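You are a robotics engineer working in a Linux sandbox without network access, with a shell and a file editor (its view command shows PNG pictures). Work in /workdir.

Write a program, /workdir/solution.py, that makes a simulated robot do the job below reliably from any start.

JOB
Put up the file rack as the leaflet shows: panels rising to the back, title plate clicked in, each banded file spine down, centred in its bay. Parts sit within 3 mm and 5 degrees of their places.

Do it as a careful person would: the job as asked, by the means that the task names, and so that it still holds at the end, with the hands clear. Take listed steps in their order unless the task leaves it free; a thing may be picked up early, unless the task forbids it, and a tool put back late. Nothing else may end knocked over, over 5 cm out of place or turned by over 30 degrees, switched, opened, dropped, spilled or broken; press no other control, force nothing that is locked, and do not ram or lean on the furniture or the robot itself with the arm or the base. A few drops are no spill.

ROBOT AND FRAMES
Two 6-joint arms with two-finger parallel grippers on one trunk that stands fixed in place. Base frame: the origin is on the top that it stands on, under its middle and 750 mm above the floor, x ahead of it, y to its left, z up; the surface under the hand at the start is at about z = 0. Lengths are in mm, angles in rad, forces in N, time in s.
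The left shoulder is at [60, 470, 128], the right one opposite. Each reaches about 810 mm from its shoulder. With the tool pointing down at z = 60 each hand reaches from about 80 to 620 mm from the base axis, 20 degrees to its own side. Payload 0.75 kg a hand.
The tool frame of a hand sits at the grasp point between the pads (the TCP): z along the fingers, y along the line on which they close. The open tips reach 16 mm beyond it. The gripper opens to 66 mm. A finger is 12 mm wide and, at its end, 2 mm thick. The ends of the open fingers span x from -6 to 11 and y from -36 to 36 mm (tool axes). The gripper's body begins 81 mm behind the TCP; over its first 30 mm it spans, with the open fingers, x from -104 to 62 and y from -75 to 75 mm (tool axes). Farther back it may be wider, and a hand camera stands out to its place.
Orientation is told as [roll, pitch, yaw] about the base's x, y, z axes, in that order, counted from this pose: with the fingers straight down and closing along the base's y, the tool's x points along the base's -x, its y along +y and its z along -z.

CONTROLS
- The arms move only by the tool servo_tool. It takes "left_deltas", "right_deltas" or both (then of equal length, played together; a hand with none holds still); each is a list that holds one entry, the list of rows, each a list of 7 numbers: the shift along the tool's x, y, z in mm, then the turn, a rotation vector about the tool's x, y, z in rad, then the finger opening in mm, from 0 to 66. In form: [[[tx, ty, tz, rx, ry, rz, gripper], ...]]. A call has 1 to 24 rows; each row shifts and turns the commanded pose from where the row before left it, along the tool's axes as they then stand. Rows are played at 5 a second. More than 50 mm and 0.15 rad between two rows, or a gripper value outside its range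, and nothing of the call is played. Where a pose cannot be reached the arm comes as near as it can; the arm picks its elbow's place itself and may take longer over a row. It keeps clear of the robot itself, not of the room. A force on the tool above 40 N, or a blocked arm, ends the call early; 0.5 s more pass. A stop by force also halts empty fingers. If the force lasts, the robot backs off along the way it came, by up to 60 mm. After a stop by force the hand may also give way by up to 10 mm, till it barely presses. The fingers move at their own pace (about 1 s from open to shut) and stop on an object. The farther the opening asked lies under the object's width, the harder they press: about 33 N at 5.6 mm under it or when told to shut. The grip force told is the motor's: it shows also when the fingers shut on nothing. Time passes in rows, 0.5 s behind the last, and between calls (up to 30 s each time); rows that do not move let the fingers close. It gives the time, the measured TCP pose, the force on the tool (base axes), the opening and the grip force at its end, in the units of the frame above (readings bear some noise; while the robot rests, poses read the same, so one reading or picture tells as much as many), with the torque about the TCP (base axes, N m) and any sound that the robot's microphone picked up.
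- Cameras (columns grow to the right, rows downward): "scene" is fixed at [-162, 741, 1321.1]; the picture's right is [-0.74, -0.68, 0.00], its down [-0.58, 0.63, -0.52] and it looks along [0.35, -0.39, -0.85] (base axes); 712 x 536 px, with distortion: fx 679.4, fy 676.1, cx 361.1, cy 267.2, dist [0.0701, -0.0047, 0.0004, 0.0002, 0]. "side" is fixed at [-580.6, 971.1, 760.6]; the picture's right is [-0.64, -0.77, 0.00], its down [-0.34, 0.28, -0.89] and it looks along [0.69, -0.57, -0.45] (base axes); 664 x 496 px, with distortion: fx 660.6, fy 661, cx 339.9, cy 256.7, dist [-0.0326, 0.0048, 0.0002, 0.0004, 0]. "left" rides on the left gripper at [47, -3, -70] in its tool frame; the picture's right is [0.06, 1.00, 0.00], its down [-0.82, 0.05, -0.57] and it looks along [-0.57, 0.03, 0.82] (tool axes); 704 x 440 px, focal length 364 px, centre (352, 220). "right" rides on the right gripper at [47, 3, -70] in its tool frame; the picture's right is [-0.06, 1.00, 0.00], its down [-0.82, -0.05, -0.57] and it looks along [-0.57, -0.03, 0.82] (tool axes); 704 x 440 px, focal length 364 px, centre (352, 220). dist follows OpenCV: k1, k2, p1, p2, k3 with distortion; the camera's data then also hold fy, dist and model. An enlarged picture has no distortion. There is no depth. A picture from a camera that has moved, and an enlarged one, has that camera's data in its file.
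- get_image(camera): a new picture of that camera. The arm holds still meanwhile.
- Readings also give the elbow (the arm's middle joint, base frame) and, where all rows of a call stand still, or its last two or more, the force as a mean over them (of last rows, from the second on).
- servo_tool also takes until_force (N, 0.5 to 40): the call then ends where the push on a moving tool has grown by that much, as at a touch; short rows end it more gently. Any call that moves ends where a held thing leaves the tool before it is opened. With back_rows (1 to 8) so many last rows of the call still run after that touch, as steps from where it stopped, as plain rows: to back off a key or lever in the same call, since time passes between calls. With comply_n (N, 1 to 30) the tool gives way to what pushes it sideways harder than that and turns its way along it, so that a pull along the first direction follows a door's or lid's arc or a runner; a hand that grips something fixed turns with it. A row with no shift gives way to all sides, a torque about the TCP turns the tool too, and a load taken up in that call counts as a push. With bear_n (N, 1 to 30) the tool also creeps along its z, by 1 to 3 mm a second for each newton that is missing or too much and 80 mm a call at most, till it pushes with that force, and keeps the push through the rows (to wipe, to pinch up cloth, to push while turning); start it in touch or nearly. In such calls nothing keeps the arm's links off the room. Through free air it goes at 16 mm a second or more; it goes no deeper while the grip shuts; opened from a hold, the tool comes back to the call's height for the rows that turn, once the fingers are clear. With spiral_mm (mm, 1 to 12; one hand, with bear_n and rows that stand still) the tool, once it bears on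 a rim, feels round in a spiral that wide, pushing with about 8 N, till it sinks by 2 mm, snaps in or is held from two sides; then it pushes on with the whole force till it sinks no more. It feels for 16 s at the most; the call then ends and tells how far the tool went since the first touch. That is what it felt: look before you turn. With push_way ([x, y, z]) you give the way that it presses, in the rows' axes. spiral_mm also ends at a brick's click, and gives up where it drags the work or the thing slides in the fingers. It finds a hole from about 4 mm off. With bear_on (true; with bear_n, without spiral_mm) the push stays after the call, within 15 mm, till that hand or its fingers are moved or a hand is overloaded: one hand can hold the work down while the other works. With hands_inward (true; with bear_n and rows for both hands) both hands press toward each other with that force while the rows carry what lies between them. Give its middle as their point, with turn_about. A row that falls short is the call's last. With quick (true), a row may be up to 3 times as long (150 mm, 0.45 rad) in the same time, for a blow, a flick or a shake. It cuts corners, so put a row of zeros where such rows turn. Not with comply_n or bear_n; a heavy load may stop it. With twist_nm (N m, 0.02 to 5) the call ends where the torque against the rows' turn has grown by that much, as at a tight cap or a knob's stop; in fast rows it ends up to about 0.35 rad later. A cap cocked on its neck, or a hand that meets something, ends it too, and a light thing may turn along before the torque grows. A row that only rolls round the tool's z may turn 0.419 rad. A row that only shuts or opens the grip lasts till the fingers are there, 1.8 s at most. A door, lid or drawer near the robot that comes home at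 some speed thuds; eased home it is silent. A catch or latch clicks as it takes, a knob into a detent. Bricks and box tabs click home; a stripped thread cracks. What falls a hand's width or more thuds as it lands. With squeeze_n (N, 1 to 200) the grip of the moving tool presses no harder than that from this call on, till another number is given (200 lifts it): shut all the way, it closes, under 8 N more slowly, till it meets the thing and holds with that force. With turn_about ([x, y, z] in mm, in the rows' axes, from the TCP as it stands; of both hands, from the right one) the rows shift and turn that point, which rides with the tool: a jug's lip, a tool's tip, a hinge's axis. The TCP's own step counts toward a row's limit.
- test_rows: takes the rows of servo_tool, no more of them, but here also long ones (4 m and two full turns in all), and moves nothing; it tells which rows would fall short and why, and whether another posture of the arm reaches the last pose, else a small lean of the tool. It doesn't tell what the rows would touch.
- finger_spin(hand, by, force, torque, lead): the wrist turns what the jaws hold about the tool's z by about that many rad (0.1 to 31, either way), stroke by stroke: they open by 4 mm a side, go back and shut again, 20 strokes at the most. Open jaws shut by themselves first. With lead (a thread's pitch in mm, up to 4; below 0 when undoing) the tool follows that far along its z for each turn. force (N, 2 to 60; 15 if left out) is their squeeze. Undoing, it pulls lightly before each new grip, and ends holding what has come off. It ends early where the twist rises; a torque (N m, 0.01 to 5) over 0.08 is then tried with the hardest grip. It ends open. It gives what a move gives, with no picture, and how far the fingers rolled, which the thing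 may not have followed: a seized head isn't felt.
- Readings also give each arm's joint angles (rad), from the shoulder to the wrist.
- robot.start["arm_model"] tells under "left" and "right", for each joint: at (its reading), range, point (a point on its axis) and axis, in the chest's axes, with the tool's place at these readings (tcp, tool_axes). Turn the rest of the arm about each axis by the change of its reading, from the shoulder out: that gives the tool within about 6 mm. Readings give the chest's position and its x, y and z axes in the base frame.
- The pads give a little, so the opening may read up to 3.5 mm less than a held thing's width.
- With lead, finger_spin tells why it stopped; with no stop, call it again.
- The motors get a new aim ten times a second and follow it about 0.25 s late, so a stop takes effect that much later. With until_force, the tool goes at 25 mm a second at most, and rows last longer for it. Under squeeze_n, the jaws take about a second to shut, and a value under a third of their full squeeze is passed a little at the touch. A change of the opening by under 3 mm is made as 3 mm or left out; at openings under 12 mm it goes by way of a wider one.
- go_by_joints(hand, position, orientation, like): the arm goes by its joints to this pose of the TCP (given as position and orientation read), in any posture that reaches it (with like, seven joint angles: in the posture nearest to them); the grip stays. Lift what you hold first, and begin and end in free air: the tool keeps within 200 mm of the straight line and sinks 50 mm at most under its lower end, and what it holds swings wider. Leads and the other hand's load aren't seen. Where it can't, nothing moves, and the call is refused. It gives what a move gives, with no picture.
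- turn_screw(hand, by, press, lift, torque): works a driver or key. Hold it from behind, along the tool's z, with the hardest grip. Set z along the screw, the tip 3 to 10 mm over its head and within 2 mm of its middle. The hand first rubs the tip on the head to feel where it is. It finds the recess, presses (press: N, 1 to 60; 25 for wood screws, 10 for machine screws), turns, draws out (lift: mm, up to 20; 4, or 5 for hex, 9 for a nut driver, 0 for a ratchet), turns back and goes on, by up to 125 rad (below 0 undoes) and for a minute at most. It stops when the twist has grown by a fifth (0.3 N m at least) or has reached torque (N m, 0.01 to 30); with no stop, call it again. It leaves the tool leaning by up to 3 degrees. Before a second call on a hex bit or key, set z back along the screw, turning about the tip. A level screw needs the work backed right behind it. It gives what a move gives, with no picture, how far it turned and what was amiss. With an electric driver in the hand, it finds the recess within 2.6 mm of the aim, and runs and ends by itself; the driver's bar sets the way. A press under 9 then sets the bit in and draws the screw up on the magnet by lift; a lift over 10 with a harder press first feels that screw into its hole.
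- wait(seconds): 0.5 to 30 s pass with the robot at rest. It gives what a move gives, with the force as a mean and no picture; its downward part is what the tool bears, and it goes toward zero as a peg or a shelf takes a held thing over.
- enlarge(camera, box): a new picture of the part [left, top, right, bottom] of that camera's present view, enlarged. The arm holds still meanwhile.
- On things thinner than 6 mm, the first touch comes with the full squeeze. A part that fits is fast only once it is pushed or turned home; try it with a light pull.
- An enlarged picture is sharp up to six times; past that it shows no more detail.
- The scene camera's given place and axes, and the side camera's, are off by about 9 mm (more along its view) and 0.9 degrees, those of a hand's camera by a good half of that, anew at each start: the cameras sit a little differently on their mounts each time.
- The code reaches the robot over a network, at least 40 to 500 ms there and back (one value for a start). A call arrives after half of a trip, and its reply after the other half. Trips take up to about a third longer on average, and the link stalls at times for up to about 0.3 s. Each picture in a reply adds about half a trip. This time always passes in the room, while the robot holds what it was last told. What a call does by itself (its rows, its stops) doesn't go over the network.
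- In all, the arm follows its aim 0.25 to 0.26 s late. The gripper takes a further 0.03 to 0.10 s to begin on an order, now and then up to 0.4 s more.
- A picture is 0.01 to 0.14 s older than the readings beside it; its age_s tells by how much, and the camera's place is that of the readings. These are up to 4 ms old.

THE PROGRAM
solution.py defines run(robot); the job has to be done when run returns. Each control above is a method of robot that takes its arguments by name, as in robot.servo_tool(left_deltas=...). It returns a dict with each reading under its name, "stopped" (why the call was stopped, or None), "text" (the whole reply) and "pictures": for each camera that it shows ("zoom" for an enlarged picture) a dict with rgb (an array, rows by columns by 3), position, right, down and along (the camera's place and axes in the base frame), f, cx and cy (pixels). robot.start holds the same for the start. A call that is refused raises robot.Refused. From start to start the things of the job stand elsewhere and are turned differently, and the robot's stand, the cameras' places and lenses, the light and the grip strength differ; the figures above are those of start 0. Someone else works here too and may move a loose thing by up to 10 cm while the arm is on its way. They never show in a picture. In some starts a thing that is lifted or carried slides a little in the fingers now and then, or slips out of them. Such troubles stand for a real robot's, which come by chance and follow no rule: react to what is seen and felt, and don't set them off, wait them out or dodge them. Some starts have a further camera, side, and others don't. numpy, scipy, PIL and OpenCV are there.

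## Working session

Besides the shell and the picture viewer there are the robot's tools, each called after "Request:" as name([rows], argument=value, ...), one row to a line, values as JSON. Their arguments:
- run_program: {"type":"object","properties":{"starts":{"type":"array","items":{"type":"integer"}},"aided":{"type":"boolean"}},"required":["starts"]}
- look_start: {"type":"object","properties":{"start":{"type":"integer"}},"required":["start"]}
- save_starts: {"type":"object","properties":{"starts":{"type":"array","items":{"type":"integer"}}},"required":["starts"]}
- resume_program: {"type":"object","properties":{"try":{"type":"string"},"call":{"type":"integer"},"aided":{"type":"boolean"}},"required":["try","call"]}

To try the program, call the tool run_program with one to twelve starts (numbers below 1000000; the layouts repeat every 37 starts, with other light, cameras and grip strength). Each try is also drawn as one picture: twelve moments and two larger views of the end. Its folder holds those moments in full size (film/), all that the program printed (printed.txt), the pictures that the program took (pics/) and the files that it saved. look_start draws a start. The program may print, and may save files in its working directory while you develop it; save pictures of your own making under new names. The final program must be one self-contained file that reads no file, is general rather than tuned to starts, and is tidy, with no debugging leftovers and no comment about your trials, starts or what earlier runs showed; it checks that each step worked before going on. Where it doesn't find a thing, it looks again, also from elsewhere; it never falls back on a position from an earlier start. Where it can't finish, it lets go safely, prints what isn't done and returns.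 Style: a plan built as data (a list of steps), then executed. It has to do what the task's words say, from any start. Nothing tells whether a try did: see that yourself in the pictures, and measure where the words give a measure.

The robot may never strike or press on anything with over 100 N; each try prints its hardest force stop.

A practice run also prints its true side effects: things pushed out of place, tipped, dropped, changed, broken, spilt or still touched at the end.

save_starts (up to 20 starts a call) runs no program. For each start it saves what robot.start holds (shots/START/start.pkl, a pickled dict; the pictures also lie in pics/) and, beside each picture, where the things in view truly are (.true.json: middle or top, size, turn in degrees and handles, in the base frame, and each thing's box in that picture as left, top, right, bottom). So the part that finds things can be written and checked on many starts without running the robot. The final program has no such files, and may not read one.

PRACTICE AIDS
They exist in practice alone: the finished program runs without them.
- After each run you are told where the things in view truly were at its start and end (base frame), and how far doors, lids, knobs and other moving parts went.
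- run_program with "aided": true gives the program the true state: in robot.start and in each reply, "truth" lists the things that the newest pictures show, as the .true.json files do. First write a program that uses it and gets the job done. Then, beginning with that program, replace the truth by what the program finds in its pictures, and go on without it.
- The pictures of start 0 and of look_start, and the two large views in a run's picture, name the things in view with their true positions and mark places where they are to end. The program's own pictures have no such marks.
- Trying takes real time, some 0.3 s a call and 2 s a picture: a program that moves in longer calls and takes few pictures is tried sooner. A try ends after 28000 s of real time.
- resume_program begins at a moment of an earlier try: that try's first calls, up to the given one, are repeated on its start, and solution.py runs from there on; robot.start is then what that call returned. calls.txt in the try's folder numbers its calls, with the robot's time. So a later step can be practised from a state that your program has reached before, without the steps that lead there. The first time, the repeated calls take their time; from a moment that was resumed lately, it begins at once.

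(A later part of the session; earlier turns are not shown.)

```bash
cd /workdir; ls -la . src runs; wc -l src/*.py *.py; cat src/a_geom.py src/b_arm.py
```

```text
.:
total 3856
drwxr-xr-x  7 agent agent    4096 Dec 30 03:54 .
drwxr-xr-x 22 root  root     4096 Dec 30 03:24 ..
-rw-r--r--  1 agent agent     856 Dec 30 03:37 cams.py
-rw-r--r--  1 agent agent   76443 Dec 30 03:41 d2.pkl
-rw-r--r--  1 agent agent     963 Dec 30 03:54 e1.py
-rw-r--r--  1 agent agent     851 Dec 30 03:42 kin0.py
-rw-r--r--  1 agent agent    2994 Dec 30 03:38 lib0.py
-rw-r--r--  1 agent agent 3091315 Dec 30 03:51 m.png
-rw-r--r--  1 agent agent  697069 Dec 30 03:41 m2.png
-rw-r--r--  1 agent agent     601 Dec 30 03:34 mont.py
drwxr-xr-x  2 agent agent    4096 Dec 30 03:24 pics
drwxr-xr-x 10 agent agent    4096 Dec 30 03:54 runs
drwxr-xr-x 39 agent agent    4096 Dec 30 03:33 shots
-rw-r--r--  1 agent agent   15175 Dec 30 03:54 solution.py
drwxr-xr-x  2 agent agent    4096 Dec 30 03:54 src
drwxr-xr-x  3 agent agent    4096 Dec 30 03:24 start0
-rw-r--r--  1 agent agent     837 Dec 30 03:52 t.py
-rw-r--r--  1 agent agent     828 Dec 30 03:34 tab.py
-rw-r--r--  1 agent agent    3878 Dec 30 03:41 vis0.py

runs:
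total 40
drwxr-xr-x 10 agent agent 4096 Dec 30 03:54 .
drwxr-xr-x  7 agent agent 4096 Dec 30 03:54 ..
drwxr-xr-x  3 agent agent 4096 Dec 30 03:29 002_start1
drwxr-xr-x  4 agent agent 4096 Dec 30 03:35 004_start0
drwxr-xr-x  4 agent agent 4096 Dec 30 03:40 005_start2
drwxr-xr-x  4 agent agent 4096 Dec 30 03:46 006_start18
drwxr-xr-x  4 agent agent 4096 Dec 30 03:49 007_start2
drwxr-xr-x  4 agent agent 4096 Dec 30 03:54 008_start11
drwxr-xr-x  4 agent agent 4096 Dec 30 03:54 008_start14
drwxr-xr-x  4 agent agent 4096 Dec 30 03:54 008_start18

src:
total 32
drwxr-xr-x 2 agent agent 4096 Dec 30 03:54 .
drwxr-xr-x 7 agent agent 4096 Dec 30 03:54 ..
-rw-r--r-- 1 agent agent 1723 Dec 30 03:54 a_geom.py
-rw-r--r-- 1 agent agent 6734 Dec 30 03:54 b_arm.py
-rw-r--r-- 1 agent agent 4363 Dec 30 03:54 c_view.py
-rw-r--r-- 1 agent agent 1392 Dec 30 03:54 x_dev.py
   76 src/a_geom.py
  141 src/b_arm.py
   93 src/c_view.py
   25 src/x_dev.py
   19 cams.py
   16 e1.py
   16 kin0.py
   48 lib0.py
   13 mont.py
  351 solution.py
   15 t.py
   13 tab.py
   75 vis0.py
  901 total
from dataclasses import dataclass

import cv2
import numpy as np
from numpy.linalg import norm
from scipy.ndimage import gaussian_filter1d
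from scipy.optimize import least_squares, minimize
from scipy.spatial.transform import Rotation

DEG = np.pi / 180


# ---------------------------------------------------------------- rigid poses

def shift(x=0.0, y=0.0, z=0.0):
    T = np.eye(4)
    T[:3, 3] = x, y, z
    return T


def turn(axis, angle):
    """A turn about the axis "x", "y" or "z"."""
    i, j = {"x": (1, 2), "y": (2, 0), "z": (0, 1)}[axis]
    T = np.eye(4)
    T[i, i] = T[j, j] = np.cos(angle)
    T[j, i] = np.sin(angle)
    T[i, j] = -T[j, i]
    return T


def to_pose(v):
    """The pose for a shift v[:3] and a rotation vector v[3:]."""
    T = shift(*v[:3])
    T[:3, :3] = cv2.Rodrigues(np.array(v[3:6], float))[0]
    return T


def to_vector(T):
    return np.r_[T[:3, 3], Rotation.from_matrix(T[:3, :3]).as_rotvec()]


def inv(T):
    U = np.eye(4)
    U[:3, :3] = T[:3, :3].T
    U[:3, 3] = -T[:3, :3].T @ T[:3, 3]
    return U


def apply(T, points):
    return np.asarray(points, float) @ T[:3, :3].T + T[:3, 3]


def blend(A, B, s):
    """The pose at the fraction s of the straight way from A to B."""
    return A @ to_pose(s * to_vector(inv(A) @ B))


def flat_pose(x, y, yaw):
    return shift(x, y) @ turn("z", yaw)


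def yaw_of(T):
    return np.arctan2(T[1, 0], T[0, 0])


DOWN = np.diag([-1.0, 1.0, -1.0, 1.0])


def tool_pose(position, yaw=0.0, pitch=0.0):
    """Fingers down, turned by yaw; a positive pitch makes the camera look more steeply down."""
    return shift(*position) @ turn("z", yaw) @ turn("y", pitch) @ DOWN


class Trouble(Exception):
    """A step did not work."""


# ---------------------------------------------------------------- the arms

class Arm:
    """One arm: its kinematics, its reading errors and moves that allow for joint friction.

    Joint angles are counted so that both arms look alike. True angles are the
    read ones plus `offset`; all poses given to or by this class are true ones.
    """

    UPPER, CRANK, FORE, HAND = 300.0, 59.55, 300.0, 199.7
    LOW = np.array([-3.0, -1.78, 0.3, -3.0, 0.12, -3.0])
    HIGH = np.array([3.0, 1.19, 3.05, 3.0, 2.16, 3.0])
    FRICTION = np.array([4.0, 17.0, 13.0, 7.0, 8.0, 5.0]) * 1e-3

    def __init__(self, robot, side):
        start = robot.start
        self.robot, self.side = robot, side
        self.shoulder = np.add(start["arm_model"][side]["point"][1], start["chest position"])
        self.offset = np.zeros(6)
        self.read(start)
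        self.aim = self.fk(self.angles)
        self.opening = float(np.clip(self.gap, 0, 66))
        self.told_mount = inv(self.aim) @ camera_pose(start["pictures"][side])
        self.mount = self.told_mount
        self.lead = np.array([-self.FRICTION, self.FRICTION])

    def frames(self, q):
        """Poses of the elbow, the wrist and the tool."""
        elbow = (shift(*self.shoulder) @ turn("z", q[0]) @ turn("y", q[1])
                 @ shift(self.CRANK, 0, self.UPPER) @ turn("y", q[2]))
        wrist = elbow @ shift(z=self.FORE) @ turn("z", q[3]) @ turn("y", q[4]) @ turn("z", q[5])
        return elbow, wrist, wrist @ shift(z=self.HAND)

    def fk(self, q):
        return self.frames(q)[2]

    def ik(self, T):
        """Joint angles for a tool pose. Beyond reach the elbow's angle falls below its limit."""
        w = T[:3, 3] - self.HAND * T[:3, 2] - self.shoulder
        upper, crank = np.hypot(self.UPPER, self.CRANK), np.arctan2(self.CRANK, self.UPPER)
        cosine = (w @ w - upper ** 2 - self.FORE ** 2) / (2 * upper * self.FORE)
        bend = np.arccos(np.clip(cosine, -1, 1))
        q0 = np.arctan2(w[1], w[0])
        q1 = (np.arctan2(np.hypot(w[0], w[1]), w[2]) - crank
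              - np.arctan2(self.FORE * np.sin(bend), upper + self.FORE * np.cos(bend)))
        q2 = bend + crank
        R = (turn("z", q0) @ turn("y", q1 + q2))[:3, :3].T @ T[:3, :3]
        return np.array([q0, q1, q2 - max(0.0, cosine - 1), np.arctan2(R[1, 2], R[0, 2]),
                         np.arccos(np.clip(R[2, 2], -1, 1)), np.arctan2(R[2, 1], -R[2, 0])])

    def slack(self, T):
        """How far each joint stays inside its range at a pose (negative: outside)."""
        q = self.ik(T) - self.offset
        return np.minimum(q - self.LOW, self.HIGH - q)

    def reaches(self, T, margin=0.04):
        return self.slack(T).min() > margin

    def read(self, reply):
        self.reply = reply
        T = shift(*reply[self.side + "_position"])
        T[:3, :3] = Rotation.from_euler("xyz", reply[self.side + "_orientation"]).as_matrix() @ DOWN[:3, :3]
        self.angles = self.ik(T)
        self.gap = reply[self.side + "_finger_gap"]
        self.force = np.array(reply[self.side + "_force"], float)

    @property
    def pose(self):
        return self.fk(self.angles + self.offset)

    def send(self, aims, **options):
        """Play commanded poses, one a row. False if the call ended early."""
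        rows = []
        for aim in aims:
            rows.append([*map(float, to_vector(inv(self.aim) @ aim)), float(self.opening)])
            self.aim = aim
        reply = self.robot.servo_tool(**{self.side + "_deltas": [rows]}, **options)
        self.read(reply)
        if reply["stopped"] or "out of reach" in reply["text"]:
            self.aim = self.fk(self.angles)
            self.lead -= self.lead.mean(0)
            return False
        return True

    def drive(self, path, learn=True, **options):
        """Go through read joint angles, each joint led by as much as its friction holds it back."""
        middle, band = self.lead.mean(0), np.diff(self.lead, axis=0)[0] / 2
        path = np.vstack([self.angles, path])
        ways = np.clip(np.diff(path, axis=0) / 4e-4, -1, 1)
        joints = [path[0] + middle + band * ways[0], *(path[1:] + middle + band * ways)]
        joints += [joints[-1], path[-1] + middle]
        aims = []
        for q in joints:
            last, aim = (aims[-1] if aims else self.aim), self.fk(q)
            step = to_vector(inv(last) @ aim)
            parts = int(max(norm(step[:3]) / 49, norm(step[3:]) / 0.148)) + 1
            aims += [blend(last, aim, (k + 1) / parts) for k in range(parts)]
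        if not all(self.send(aims[k:k + 24], **options) for k in range(0, len(aims), 24)):
            return False
        if learn:
            short = np.clip(path[-1] - self.angles, -0.012, 0.012) * (abs(ways[-1]) > 0.9)
            self.lead += 0.7 * short * np.where([ways[-1] < 0, ways[-1] > 0], 1.0, 0.4)
        return True

    def follow(self, poses, pace=30.0, learn=True, **options):
        """Move the tool on straight lines through the poses, by about `pace` mm a row at most."""
        poses = [self.pose, *poses]
        steps = [to_vector(inv(a) @ b) for a, b in zip(poses, poses[1:])]
        marks = np.cumsum([0] + [max(norm(s[:3]), 300 * norm(s[3:]), 1e-3) for s in steps])
        calls = int(marks[-1] / (15 * pace)) + 1
        rows = int(1.25 * marks[-1] / calls / pace) + 1
        eased = np.cumsum(np.minimum(np.minimum(np.arange(1, rows + 1), np.arange(rows, 0, -1)), 4.0))
        for call in range(calls):
            path = []
            for s in (call + eased / eased[-1]) / calls * marks[-1]:
                k = min(np.searchsorted(marks, s) - 1, len(steps) - 1)
                T = poses[k] @ to_pose(steps[k] * (s - marks[k]) / (marks[k + 1] - marks[k]))
                if not self.reaches(T, -0.025):
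                    raise Trouble(f"the {self.side} arm cannot reach {np.round(T[:3, 3])}")
                path.append(self.ik(T) - self.offset)
            if not self.drive(path, learn, **options):
                raise Trouble(f"the {self.side} arm was stopped: {self.reply['stopped']}")

    def miss(self, T):
        """How far the tool is from a pose, in mm; a degree counts as 2 mm."""
        step = to_vector(inv(self.pose) @ T)
        return max(norm(step[:3]), 2 * norm(step[3:]) / DEG)

    def go(self, *poses, pace=30.0, within=None):
        """Follow the poses, then close in on the last one until it is met within so many mm."""
        self.follow(poses, pace)
        for _ in range(5):
            if within is None or self.miss(poses[-1]) < within:
                break
            self.follow(poses[-1:], pace)

    def grip(self, opening, **options):
        self.opening = opening
        self.send([self.aim] * 2, **options)
```

```bash
cd /workdir; cat src/c_view.py src/x_dev.py e1.py; cat cams.py; cat vis0.py
```

```text
# ---------------------------------------------------------------- pictures

def camera_pose(picture):
    U, _, V = np.linalg.svd(np.c_[picture["right"], picture["down"], picture["along"]])
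    T = shift(*picture["position"])
    T[:3, :3] = U @ V
    return T


class View:
    """A picture without distortion, with the pose of its camera."""

    def __init__(self, picture, arm=None):
        self.rgb = np.asarray(picture["rgb"], np.float32)
        self.f, self.centre = picture["f"], np.array([picture["cx"], picture["cy"]]) - 0.5
        if "dist" in picture:
            K = np.array([[self.f, 0, self.centre[0]], [0, picture["fy"], self.centre[1]], [0, 0, 1]])
            self.rgb = cv2.undistort(self.rgb, K, np.array(picture["dist"]), None,
                                     np.where(K == picture["fy"], self.f, K))
        self.size = np.array(self.rgb.shape[1::-1])
        self.arm, self.pose = arm, camera_pose(picture)
        if arm:
            self.angles, self.gap = arm.ik(self.pose @ inv(arm.told_mount)), arm.gap
            self.pose = self.modelled()

    def modelled(self):
        return self.arm.fk(self.angles + self.arm.offset) @ self.arm.mount

    def project(self, points):
        """Pixels of points that are given in the camera's frame."""
        return self.f * points[..., :2] / np.maximum(points[..., 2:], 1e-3) + self.centre

    def pixels(self, points):
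        return self.project(apply(inv(self.pose), points))

    def inside(self, uv, border=3):
        return ((uv > border) & (uv < self.size - 1 - border)).all(-1)


def sample(image, uv, border=cv2.BORDER_REPLICATE):
    """Image values at a two-dimensional array of pixels."""
    uv = np.clip(uv, -1e4, 1e4).astype(np.float32)
    return cv2.remap(image, uv[..., 0], uv[..., 1], cv2.INTER_LINEAR, borderMode=border)


def edge(a, b, outward, sign=0, step=6.0):
    """Samples along an edge: point, direction, outward direction, and +1 if outside is brighter."""
    a, b = np.array(a, float), np.array(b, float)
    count = max(3, int(norm(b - a) / step))
    points = a + (b - a) * ((np.arange(count) + 0.5) / count)[:, None]
    return np.c_[points, np.tile(np.r_[(b - a) / norm(b - a), outward, sign], (count, 1))]


def rectangle(x, y, z, half_x, half_y, sign=0, step=6.0, trim=1.5):
    return np.vstack(
        [edge((x + s * half_x, y - half_y + trim, z), (x + s * half_x, y + half_y - trim, z), (s, 0, 0), sign, step)
         for s in (-1, 1)]
        + [edge((x - half_x + trim, y + s * half_y, z), (x + half_x - trim, y + s * half_y, z), (0, s, 0), sign, step)
           for s in (-1, 1)])


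def moved(T, edges):
    return np.c_[apply(T, edges[:, :3]), edges[:, 3:6] @ T[:3, :3].T, edges[:, 6:9] @ T[:3, :3].T, edges[:, 9]]


def find_edges(view, edges, reach, accept=None, image=None):
    """Search across each edge sample (camera frame) for the edge in the picture.

    Gives the pixels found, the normals there and which samples count. `accept`
    may judge the colours just inside and outside of what was found.
    """
    uv = view.project(edges[:, :3])
    along = view.project(edges[:, :3] + 0.1 * edges[:, 3:6]) - uv
    along /= norm(along, axis=1, keepdims=True) + 1e-9
    normal = np.c_[-along[:, 1], along[:, 0]]
    normal *= np.sign(((view.project(edges[:, :3] + 0.1 * edges[:, 6:9]) - uv) * normal).sum(1, keepdims=True))
    s = np.arange(-reach - 3, reach + 3.01, 0.5)
    line = uv[:, None] + normal[:, None] * s[:, None]
    profile = np.mean([sample(view.rgb if image is None else image, line + k * along[:, None])
                       for k in (-2, -1, 0, 1, 2)], axis=0)
    slope = 2 * gaussian_filter1d(profile, 1.6, axis=1, order=1)
    sign = edges[:, 9:]
    strength = np.where(sign != 0, sign * slope.mean(2), norm(slope, axis=2) / 1.7)
    best = 6 + np.argmax((strength * np.exp(-0.5 * (s / reach) ** 2))[:, 6:-6], axis=1)
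    i = np.arange(len(best))
    before, peak, after = strength[i, best - 1], strength[i, best], strength[i, best + 1]
    found = s[best] + 0.25 * np.clip((before - after) / np.minimum(before - 2 * peak + after, -1e-6), -3, 3)
    good = view.inside(uv) & (edges[:, 2] > 15) & (peak > 1.5) & (peak > 0.9 * np.maximum(before, after))
    if accept:
        good &= accept(edges, profile[i, best - 5], profile[i, best + 5])
    return uv + normal * found[:, None], normal, good


# ---- development helpers
import pickle
np.set_printoptions(precision=2,suppress=True,linewidth=200)
class Rec:
    def __init__(s,robot): s._r=robot; s.start=robot.start; s.Refused=robot.Refused; s.log=[]; s.truth={}; s._t(robot.start); s.n=0
    def _t(s,r):
        for t in r.get('truth',[]): s.truth[t['name']]=t
    def __getattr__(s,name):
        def f(**k):
            r=getattr(s._r,name)(**k); s._t(r); s.n+=1
            s.log.append(dict(n=s.n,name=name,args=k,r={a:b for a,b in r.items() if a!='pictures'}))
            ex=[l for l in r['text'].split('\n') if not l.startswith(('left_','right_','time','chest','left joints','right joints','taken','stops so far')) and 'f, cx' not in l]
            if ex and name!='test_rows': print('   #%d'%s.n,ex)
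            return r
        return f
    def save(s): pickle.dump(s.log,open('log.pkl','wb'))
    def tr(s,*names):
        for n,t in s.truth.items():
            if any(n.startswith(x) for x in names): print('   TRUE',n,t['centre'],t.get('yaw'),t.get('tilt'),t.get('foot_top_z'))
    def T(s,name):
        t=[t for n,t in s.truth.items() if n.startswith(name)][0]; return flat_pose(*t['centre'][:2],(t['yaw']+90)*DEG)
def fmt(T):
    return '%s %s'%(T[:3,3].round(1),np.degrees(Rotation.from_matrix(T[:3,:3]@DOWN[:3,:3]).as_euler('xyz')).round(1))
def fv(v): return '%s %s'%(np.round(v[:3],2),np.degrees(v[3:]).round(2))
def run(robot):
    rb=Rec(robot); B=rb.T('slotted'); y=B[1,3]
    for side,sg in (('left',-1),('right',1)):
        a=Arm(rb,side); home=a.pose
        up=shift(z=max(0,300-home[2,3]))@home
        try:
            a.go(tool_pose([home[0,3]-20,home[1,3]-sg*40,300],0,-10*DEG))
            for k,(p,yaw,pitch) in enumerate([((250,y-sg*60,290),sg*30,0),((260,y-sg*30,200),sg*30,10),((330,y-sg*20,170),sg*90,0),((270,y,150),0,10),((300,y-sg*10,160),-sg*60,10),((250,y-sg*60,290),sg*30,0)]):
                T=tool_pose(p,yaw*DEG,pitch*DEG); a.go(T); e0=to_vector(inv(T)@a.pose); n=rb.n; a.go(T,within=.5)
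                print(side,k,fv(e0),rb.n-n,fv(to_vector(inv(T)@a.pose)),(a.lead*1000).round(0).tolist())
                for g in ((66,40) if k%2==0 else (40,66)):
                    if a.opening!=g: a.grip(g)
                    rb.get_image(camera=side)
            a.go(tool_pose([250,-sg*330,330],0,0))
        except Trouble as t: print(t)
    rb.save()
import numpy as np, json, cv2, pickle, glob, os
from PIL import Image
def load(f):
    c=json.load(open(f.replace('.png','.json'))); c['rgb']=np.array(Image.open(f).convert('RGB'))
    for k in ['position','right','down','along']: c[k]=np.array(c[k],float)
    return c
def proj(c,P):
    P=np.atleast_2d(np.array(P,float))-c['position']
    z=P@c['along']; x=P@c['right']/z; y=P@c['down']/z
    if 'dist' in c:
        k1,k2,p1,p2,k3=c['dist']; r=x*x+y*y; s=1+k1*r+k2*r*r+k3*r**3
        x,y=x*s+2*p1*x*y+p2*(r+2*x*x), y*s+p1*(r+2*y*y)+2*p2*x*y
    return np.c_[c['f']*x+c['cx'],c.get('fy',c['f'])*y+c['cy']]
def truth(s):
    T={}
    for f in glob.glob(f'shots/{s}/pics/*.true.json'):
        for t in json.load(open(f))['things']: T[t['name']]=t
    return T
STARTS=sorted(int(x) for x in os.listdir('shots') if os.path.exists(f'shots/{x}/start.pkl'))
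import numpy as np, cv2, pickle, glob
from scipy.spatial.transform import Rotation as Rot
from scipy.optimize import least_squares
from scipy.ndimage import gaussian_filter1d
from cams import *
from lib0 import *
def T_of(R,p):
    T=np.eye(4);T[:3,:3]=R;T[:3,3]=p;return T
def expT(v): return T_of(Rot.from_rotvec(v[3:6]).as_matrix(),v[:3])
def logT(T): return np.r_[T[:3,3],Rot.from_matrix(T[:3,:3]).as_rotvec()]
inv=np.linalg.inv
def camT(c):
    U,_,V=np.linalg.svd(np.c_[c['right'],c['down'],c['along']]); return T_of(U@V,c['position'])
def px(c,Tc,P):
    Q=(P-Tc[:3,3])@Tc[:3,:3]
    return np.c_[c['f']*Q[:,0]/Q[:,2]+c['cx']-.5,c['f']*Q[:,1]/Q[:,2]+c['cy']-.5]
def rect(cx,cy,hx,hy,z,pol,step=6,trim=2):
    """points, directions, outward normals"""
    o=[]
    for n,d,a,b in (((1,0),(0,1),hx,hy),((-1,0),(0,1),hx,hy),((0,1),(1,0),hy,hx),((0,-1),(1,0),hy,hx)):
        k=max(3,int(2*b/step))
        for t in np.linspace(-b+trim,b-trim,k):
            o.append([cx+n[0]*a+d[0]*t,cy+n[1]*a+d[1]*t,z,*d,0,*n,0,pol])
    return np.array(o)
def base_model(g):
    return np.vstack([rect(g[0]-g[1]*i,0,g[2]/2,g[3]/2,28,1) for i in range(5)]+[rect(g[4],0,g[5]/2,g[6]/2,28,1),rect(0,0,g[7],g[7],28,0,8,6)])
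G0=np.array([100,40,8,122,-105,8,72,120.])
def search(c,Tc,M,rng):
    if 'lg' not in c: c['lg']=np.log(c['rgb'].astype(np.float32)+12)
    uv=px(c,Tc,M[:,:3]); t=px(c,Tc,M[:,:3]+M[:,3:6]*.1)-uv; t/=np.linalg.norm(t,axis=1)[:,None]
    n=np.c_[-t[:,1],t[:,0]]; n*=np.sign(((px(c,Tc,M[:,:3]+M[:,6:9]*.1)-uv)*n).sum(1))[:,None]
    s=np.arange(-rng-2,rng+2.01,.5)
    prof=0
    for a in (-1.5,0,1.5):
        q=(uv[:,None]+n[:,None]*s[None,:,None]+t[:,None]*a).astype(np.float32)
        prof=prof+cv2.remap(c['rgb'].astype(np.float32),q[...,0],q[...,1],cv2.INTER_LINEAR,borderMode=cv2.BORDER_REPLICATE)/3
    g=gaussian_filter1d(prof,1.6,axis=1,order=1)*2
    e=np.where(M[:,9:10]!=0,g.mean(2)*M[:,9:10],np.linalg.norm(g,axis=2)/1.7)
    k=np.argmax((e*np.exp(-.5*(s/rng)**2))[:,4:-4],1)+4; i=np.arange(len(k))
    a,b,d=e[i,k-1],e[i,k],e[i,k+1]; pk=(b>=a-.3)&(b>=d-.3)
    off=s[k]+.25*np.clip((a-d)/np.minimum(a-2*b+d,-1e-6),-2,2)
    H,W=c['rgb'].shape[:2]
    inner=prof[i,np.clip(k+np.where(M[:,9]!=0,5,-5),0,len(s)-1)]
    wood=(inner[:,0]>inner[:,2]*1.12)&(inner[:,0]>55)
    ok=pk&(b>2)&(uv[:,0]>3)&(uv[:,0]<W-4)&(uv[:,1]>3)&(uv[:,1]<H-4)&wood
    return uv+n*off[:,None],n,ok
def fit(c,Tc,M,To,rngs=(14,9,6,4,3,2,2)):
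    Tc=inv(To)@Tc
    for rng in rngs:
        q,n,ok=search(c,Tc,M,rng)
        f=lambda v:np.r_[((px(c,Tc@expT(v),M[ok,:3])-q[ok])*n[ok]).sum(1),v[:3]*.01,v[3:]*2]
        r=least_squares(f,np.zeros(6),loss='cauchy',f_scale=rng/6,x_scale=[1,1,1,.005,.005,.005]); Tc=Tc@expT(r.x)
    return To@Tc,(q,n,ok),r.fun[:-6]
def coarse(c,Tc,M,To):
    g=cv2.cvtColor(c['rgb'],cv2.COLOR_RGB2GRAY).astype(np.float32)
    bh=cv2.morphologyEx(g,cv2.MORPH_BLACKHAT,np.ones((25,25)))/(cv2.blur(g,(31,31))+30); bh=cv2.GaussianBlur(bh,(0,0),2)
    P=np.array([[100-40*i,y,28] for i in range(5) for y in np.linspace(-58,58,15)]+[[-105,y,28] for y in np.linspace(-33,33,9)])
    N=np.array([[100-40*i,y,28] for i in range(5) for y in (-80,-72,-66,66,72,80)])
    best=(-1,)
    Tc=inv(To)@Tc
    for dx in np.arange(-18,19,2):
        for dy in np.arange(-18,19,3):
            for a in (-.04,0,.04):
                T=expT([dx,dy,0,0,0,a])@Tc
                sc=0
                for Q,w in ((P,1),(N,-1)):
                    uv=px(c,T,Q).astype(np.float32); sc+=w*cv2.remap(bh,uv[:,:1],uv[:,1:],cv2.INTER_LINEAR).sum()
                if sc>best[0]: best=(sc,T)
    return To@best[1]
def runpics(d):
    log=pickle.load(open(d+'/log.pkl','rb'))
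    fs=sorted(f for f in glob.glob(d+'/pics/*.png') if '/000_' not in f)
    L=[l for l in log if l['name'] in('get_image','enlarge')]
    assert len(L)==len(fs),(len(L),len(fs))
    return list(zip(fs,L)),log
```

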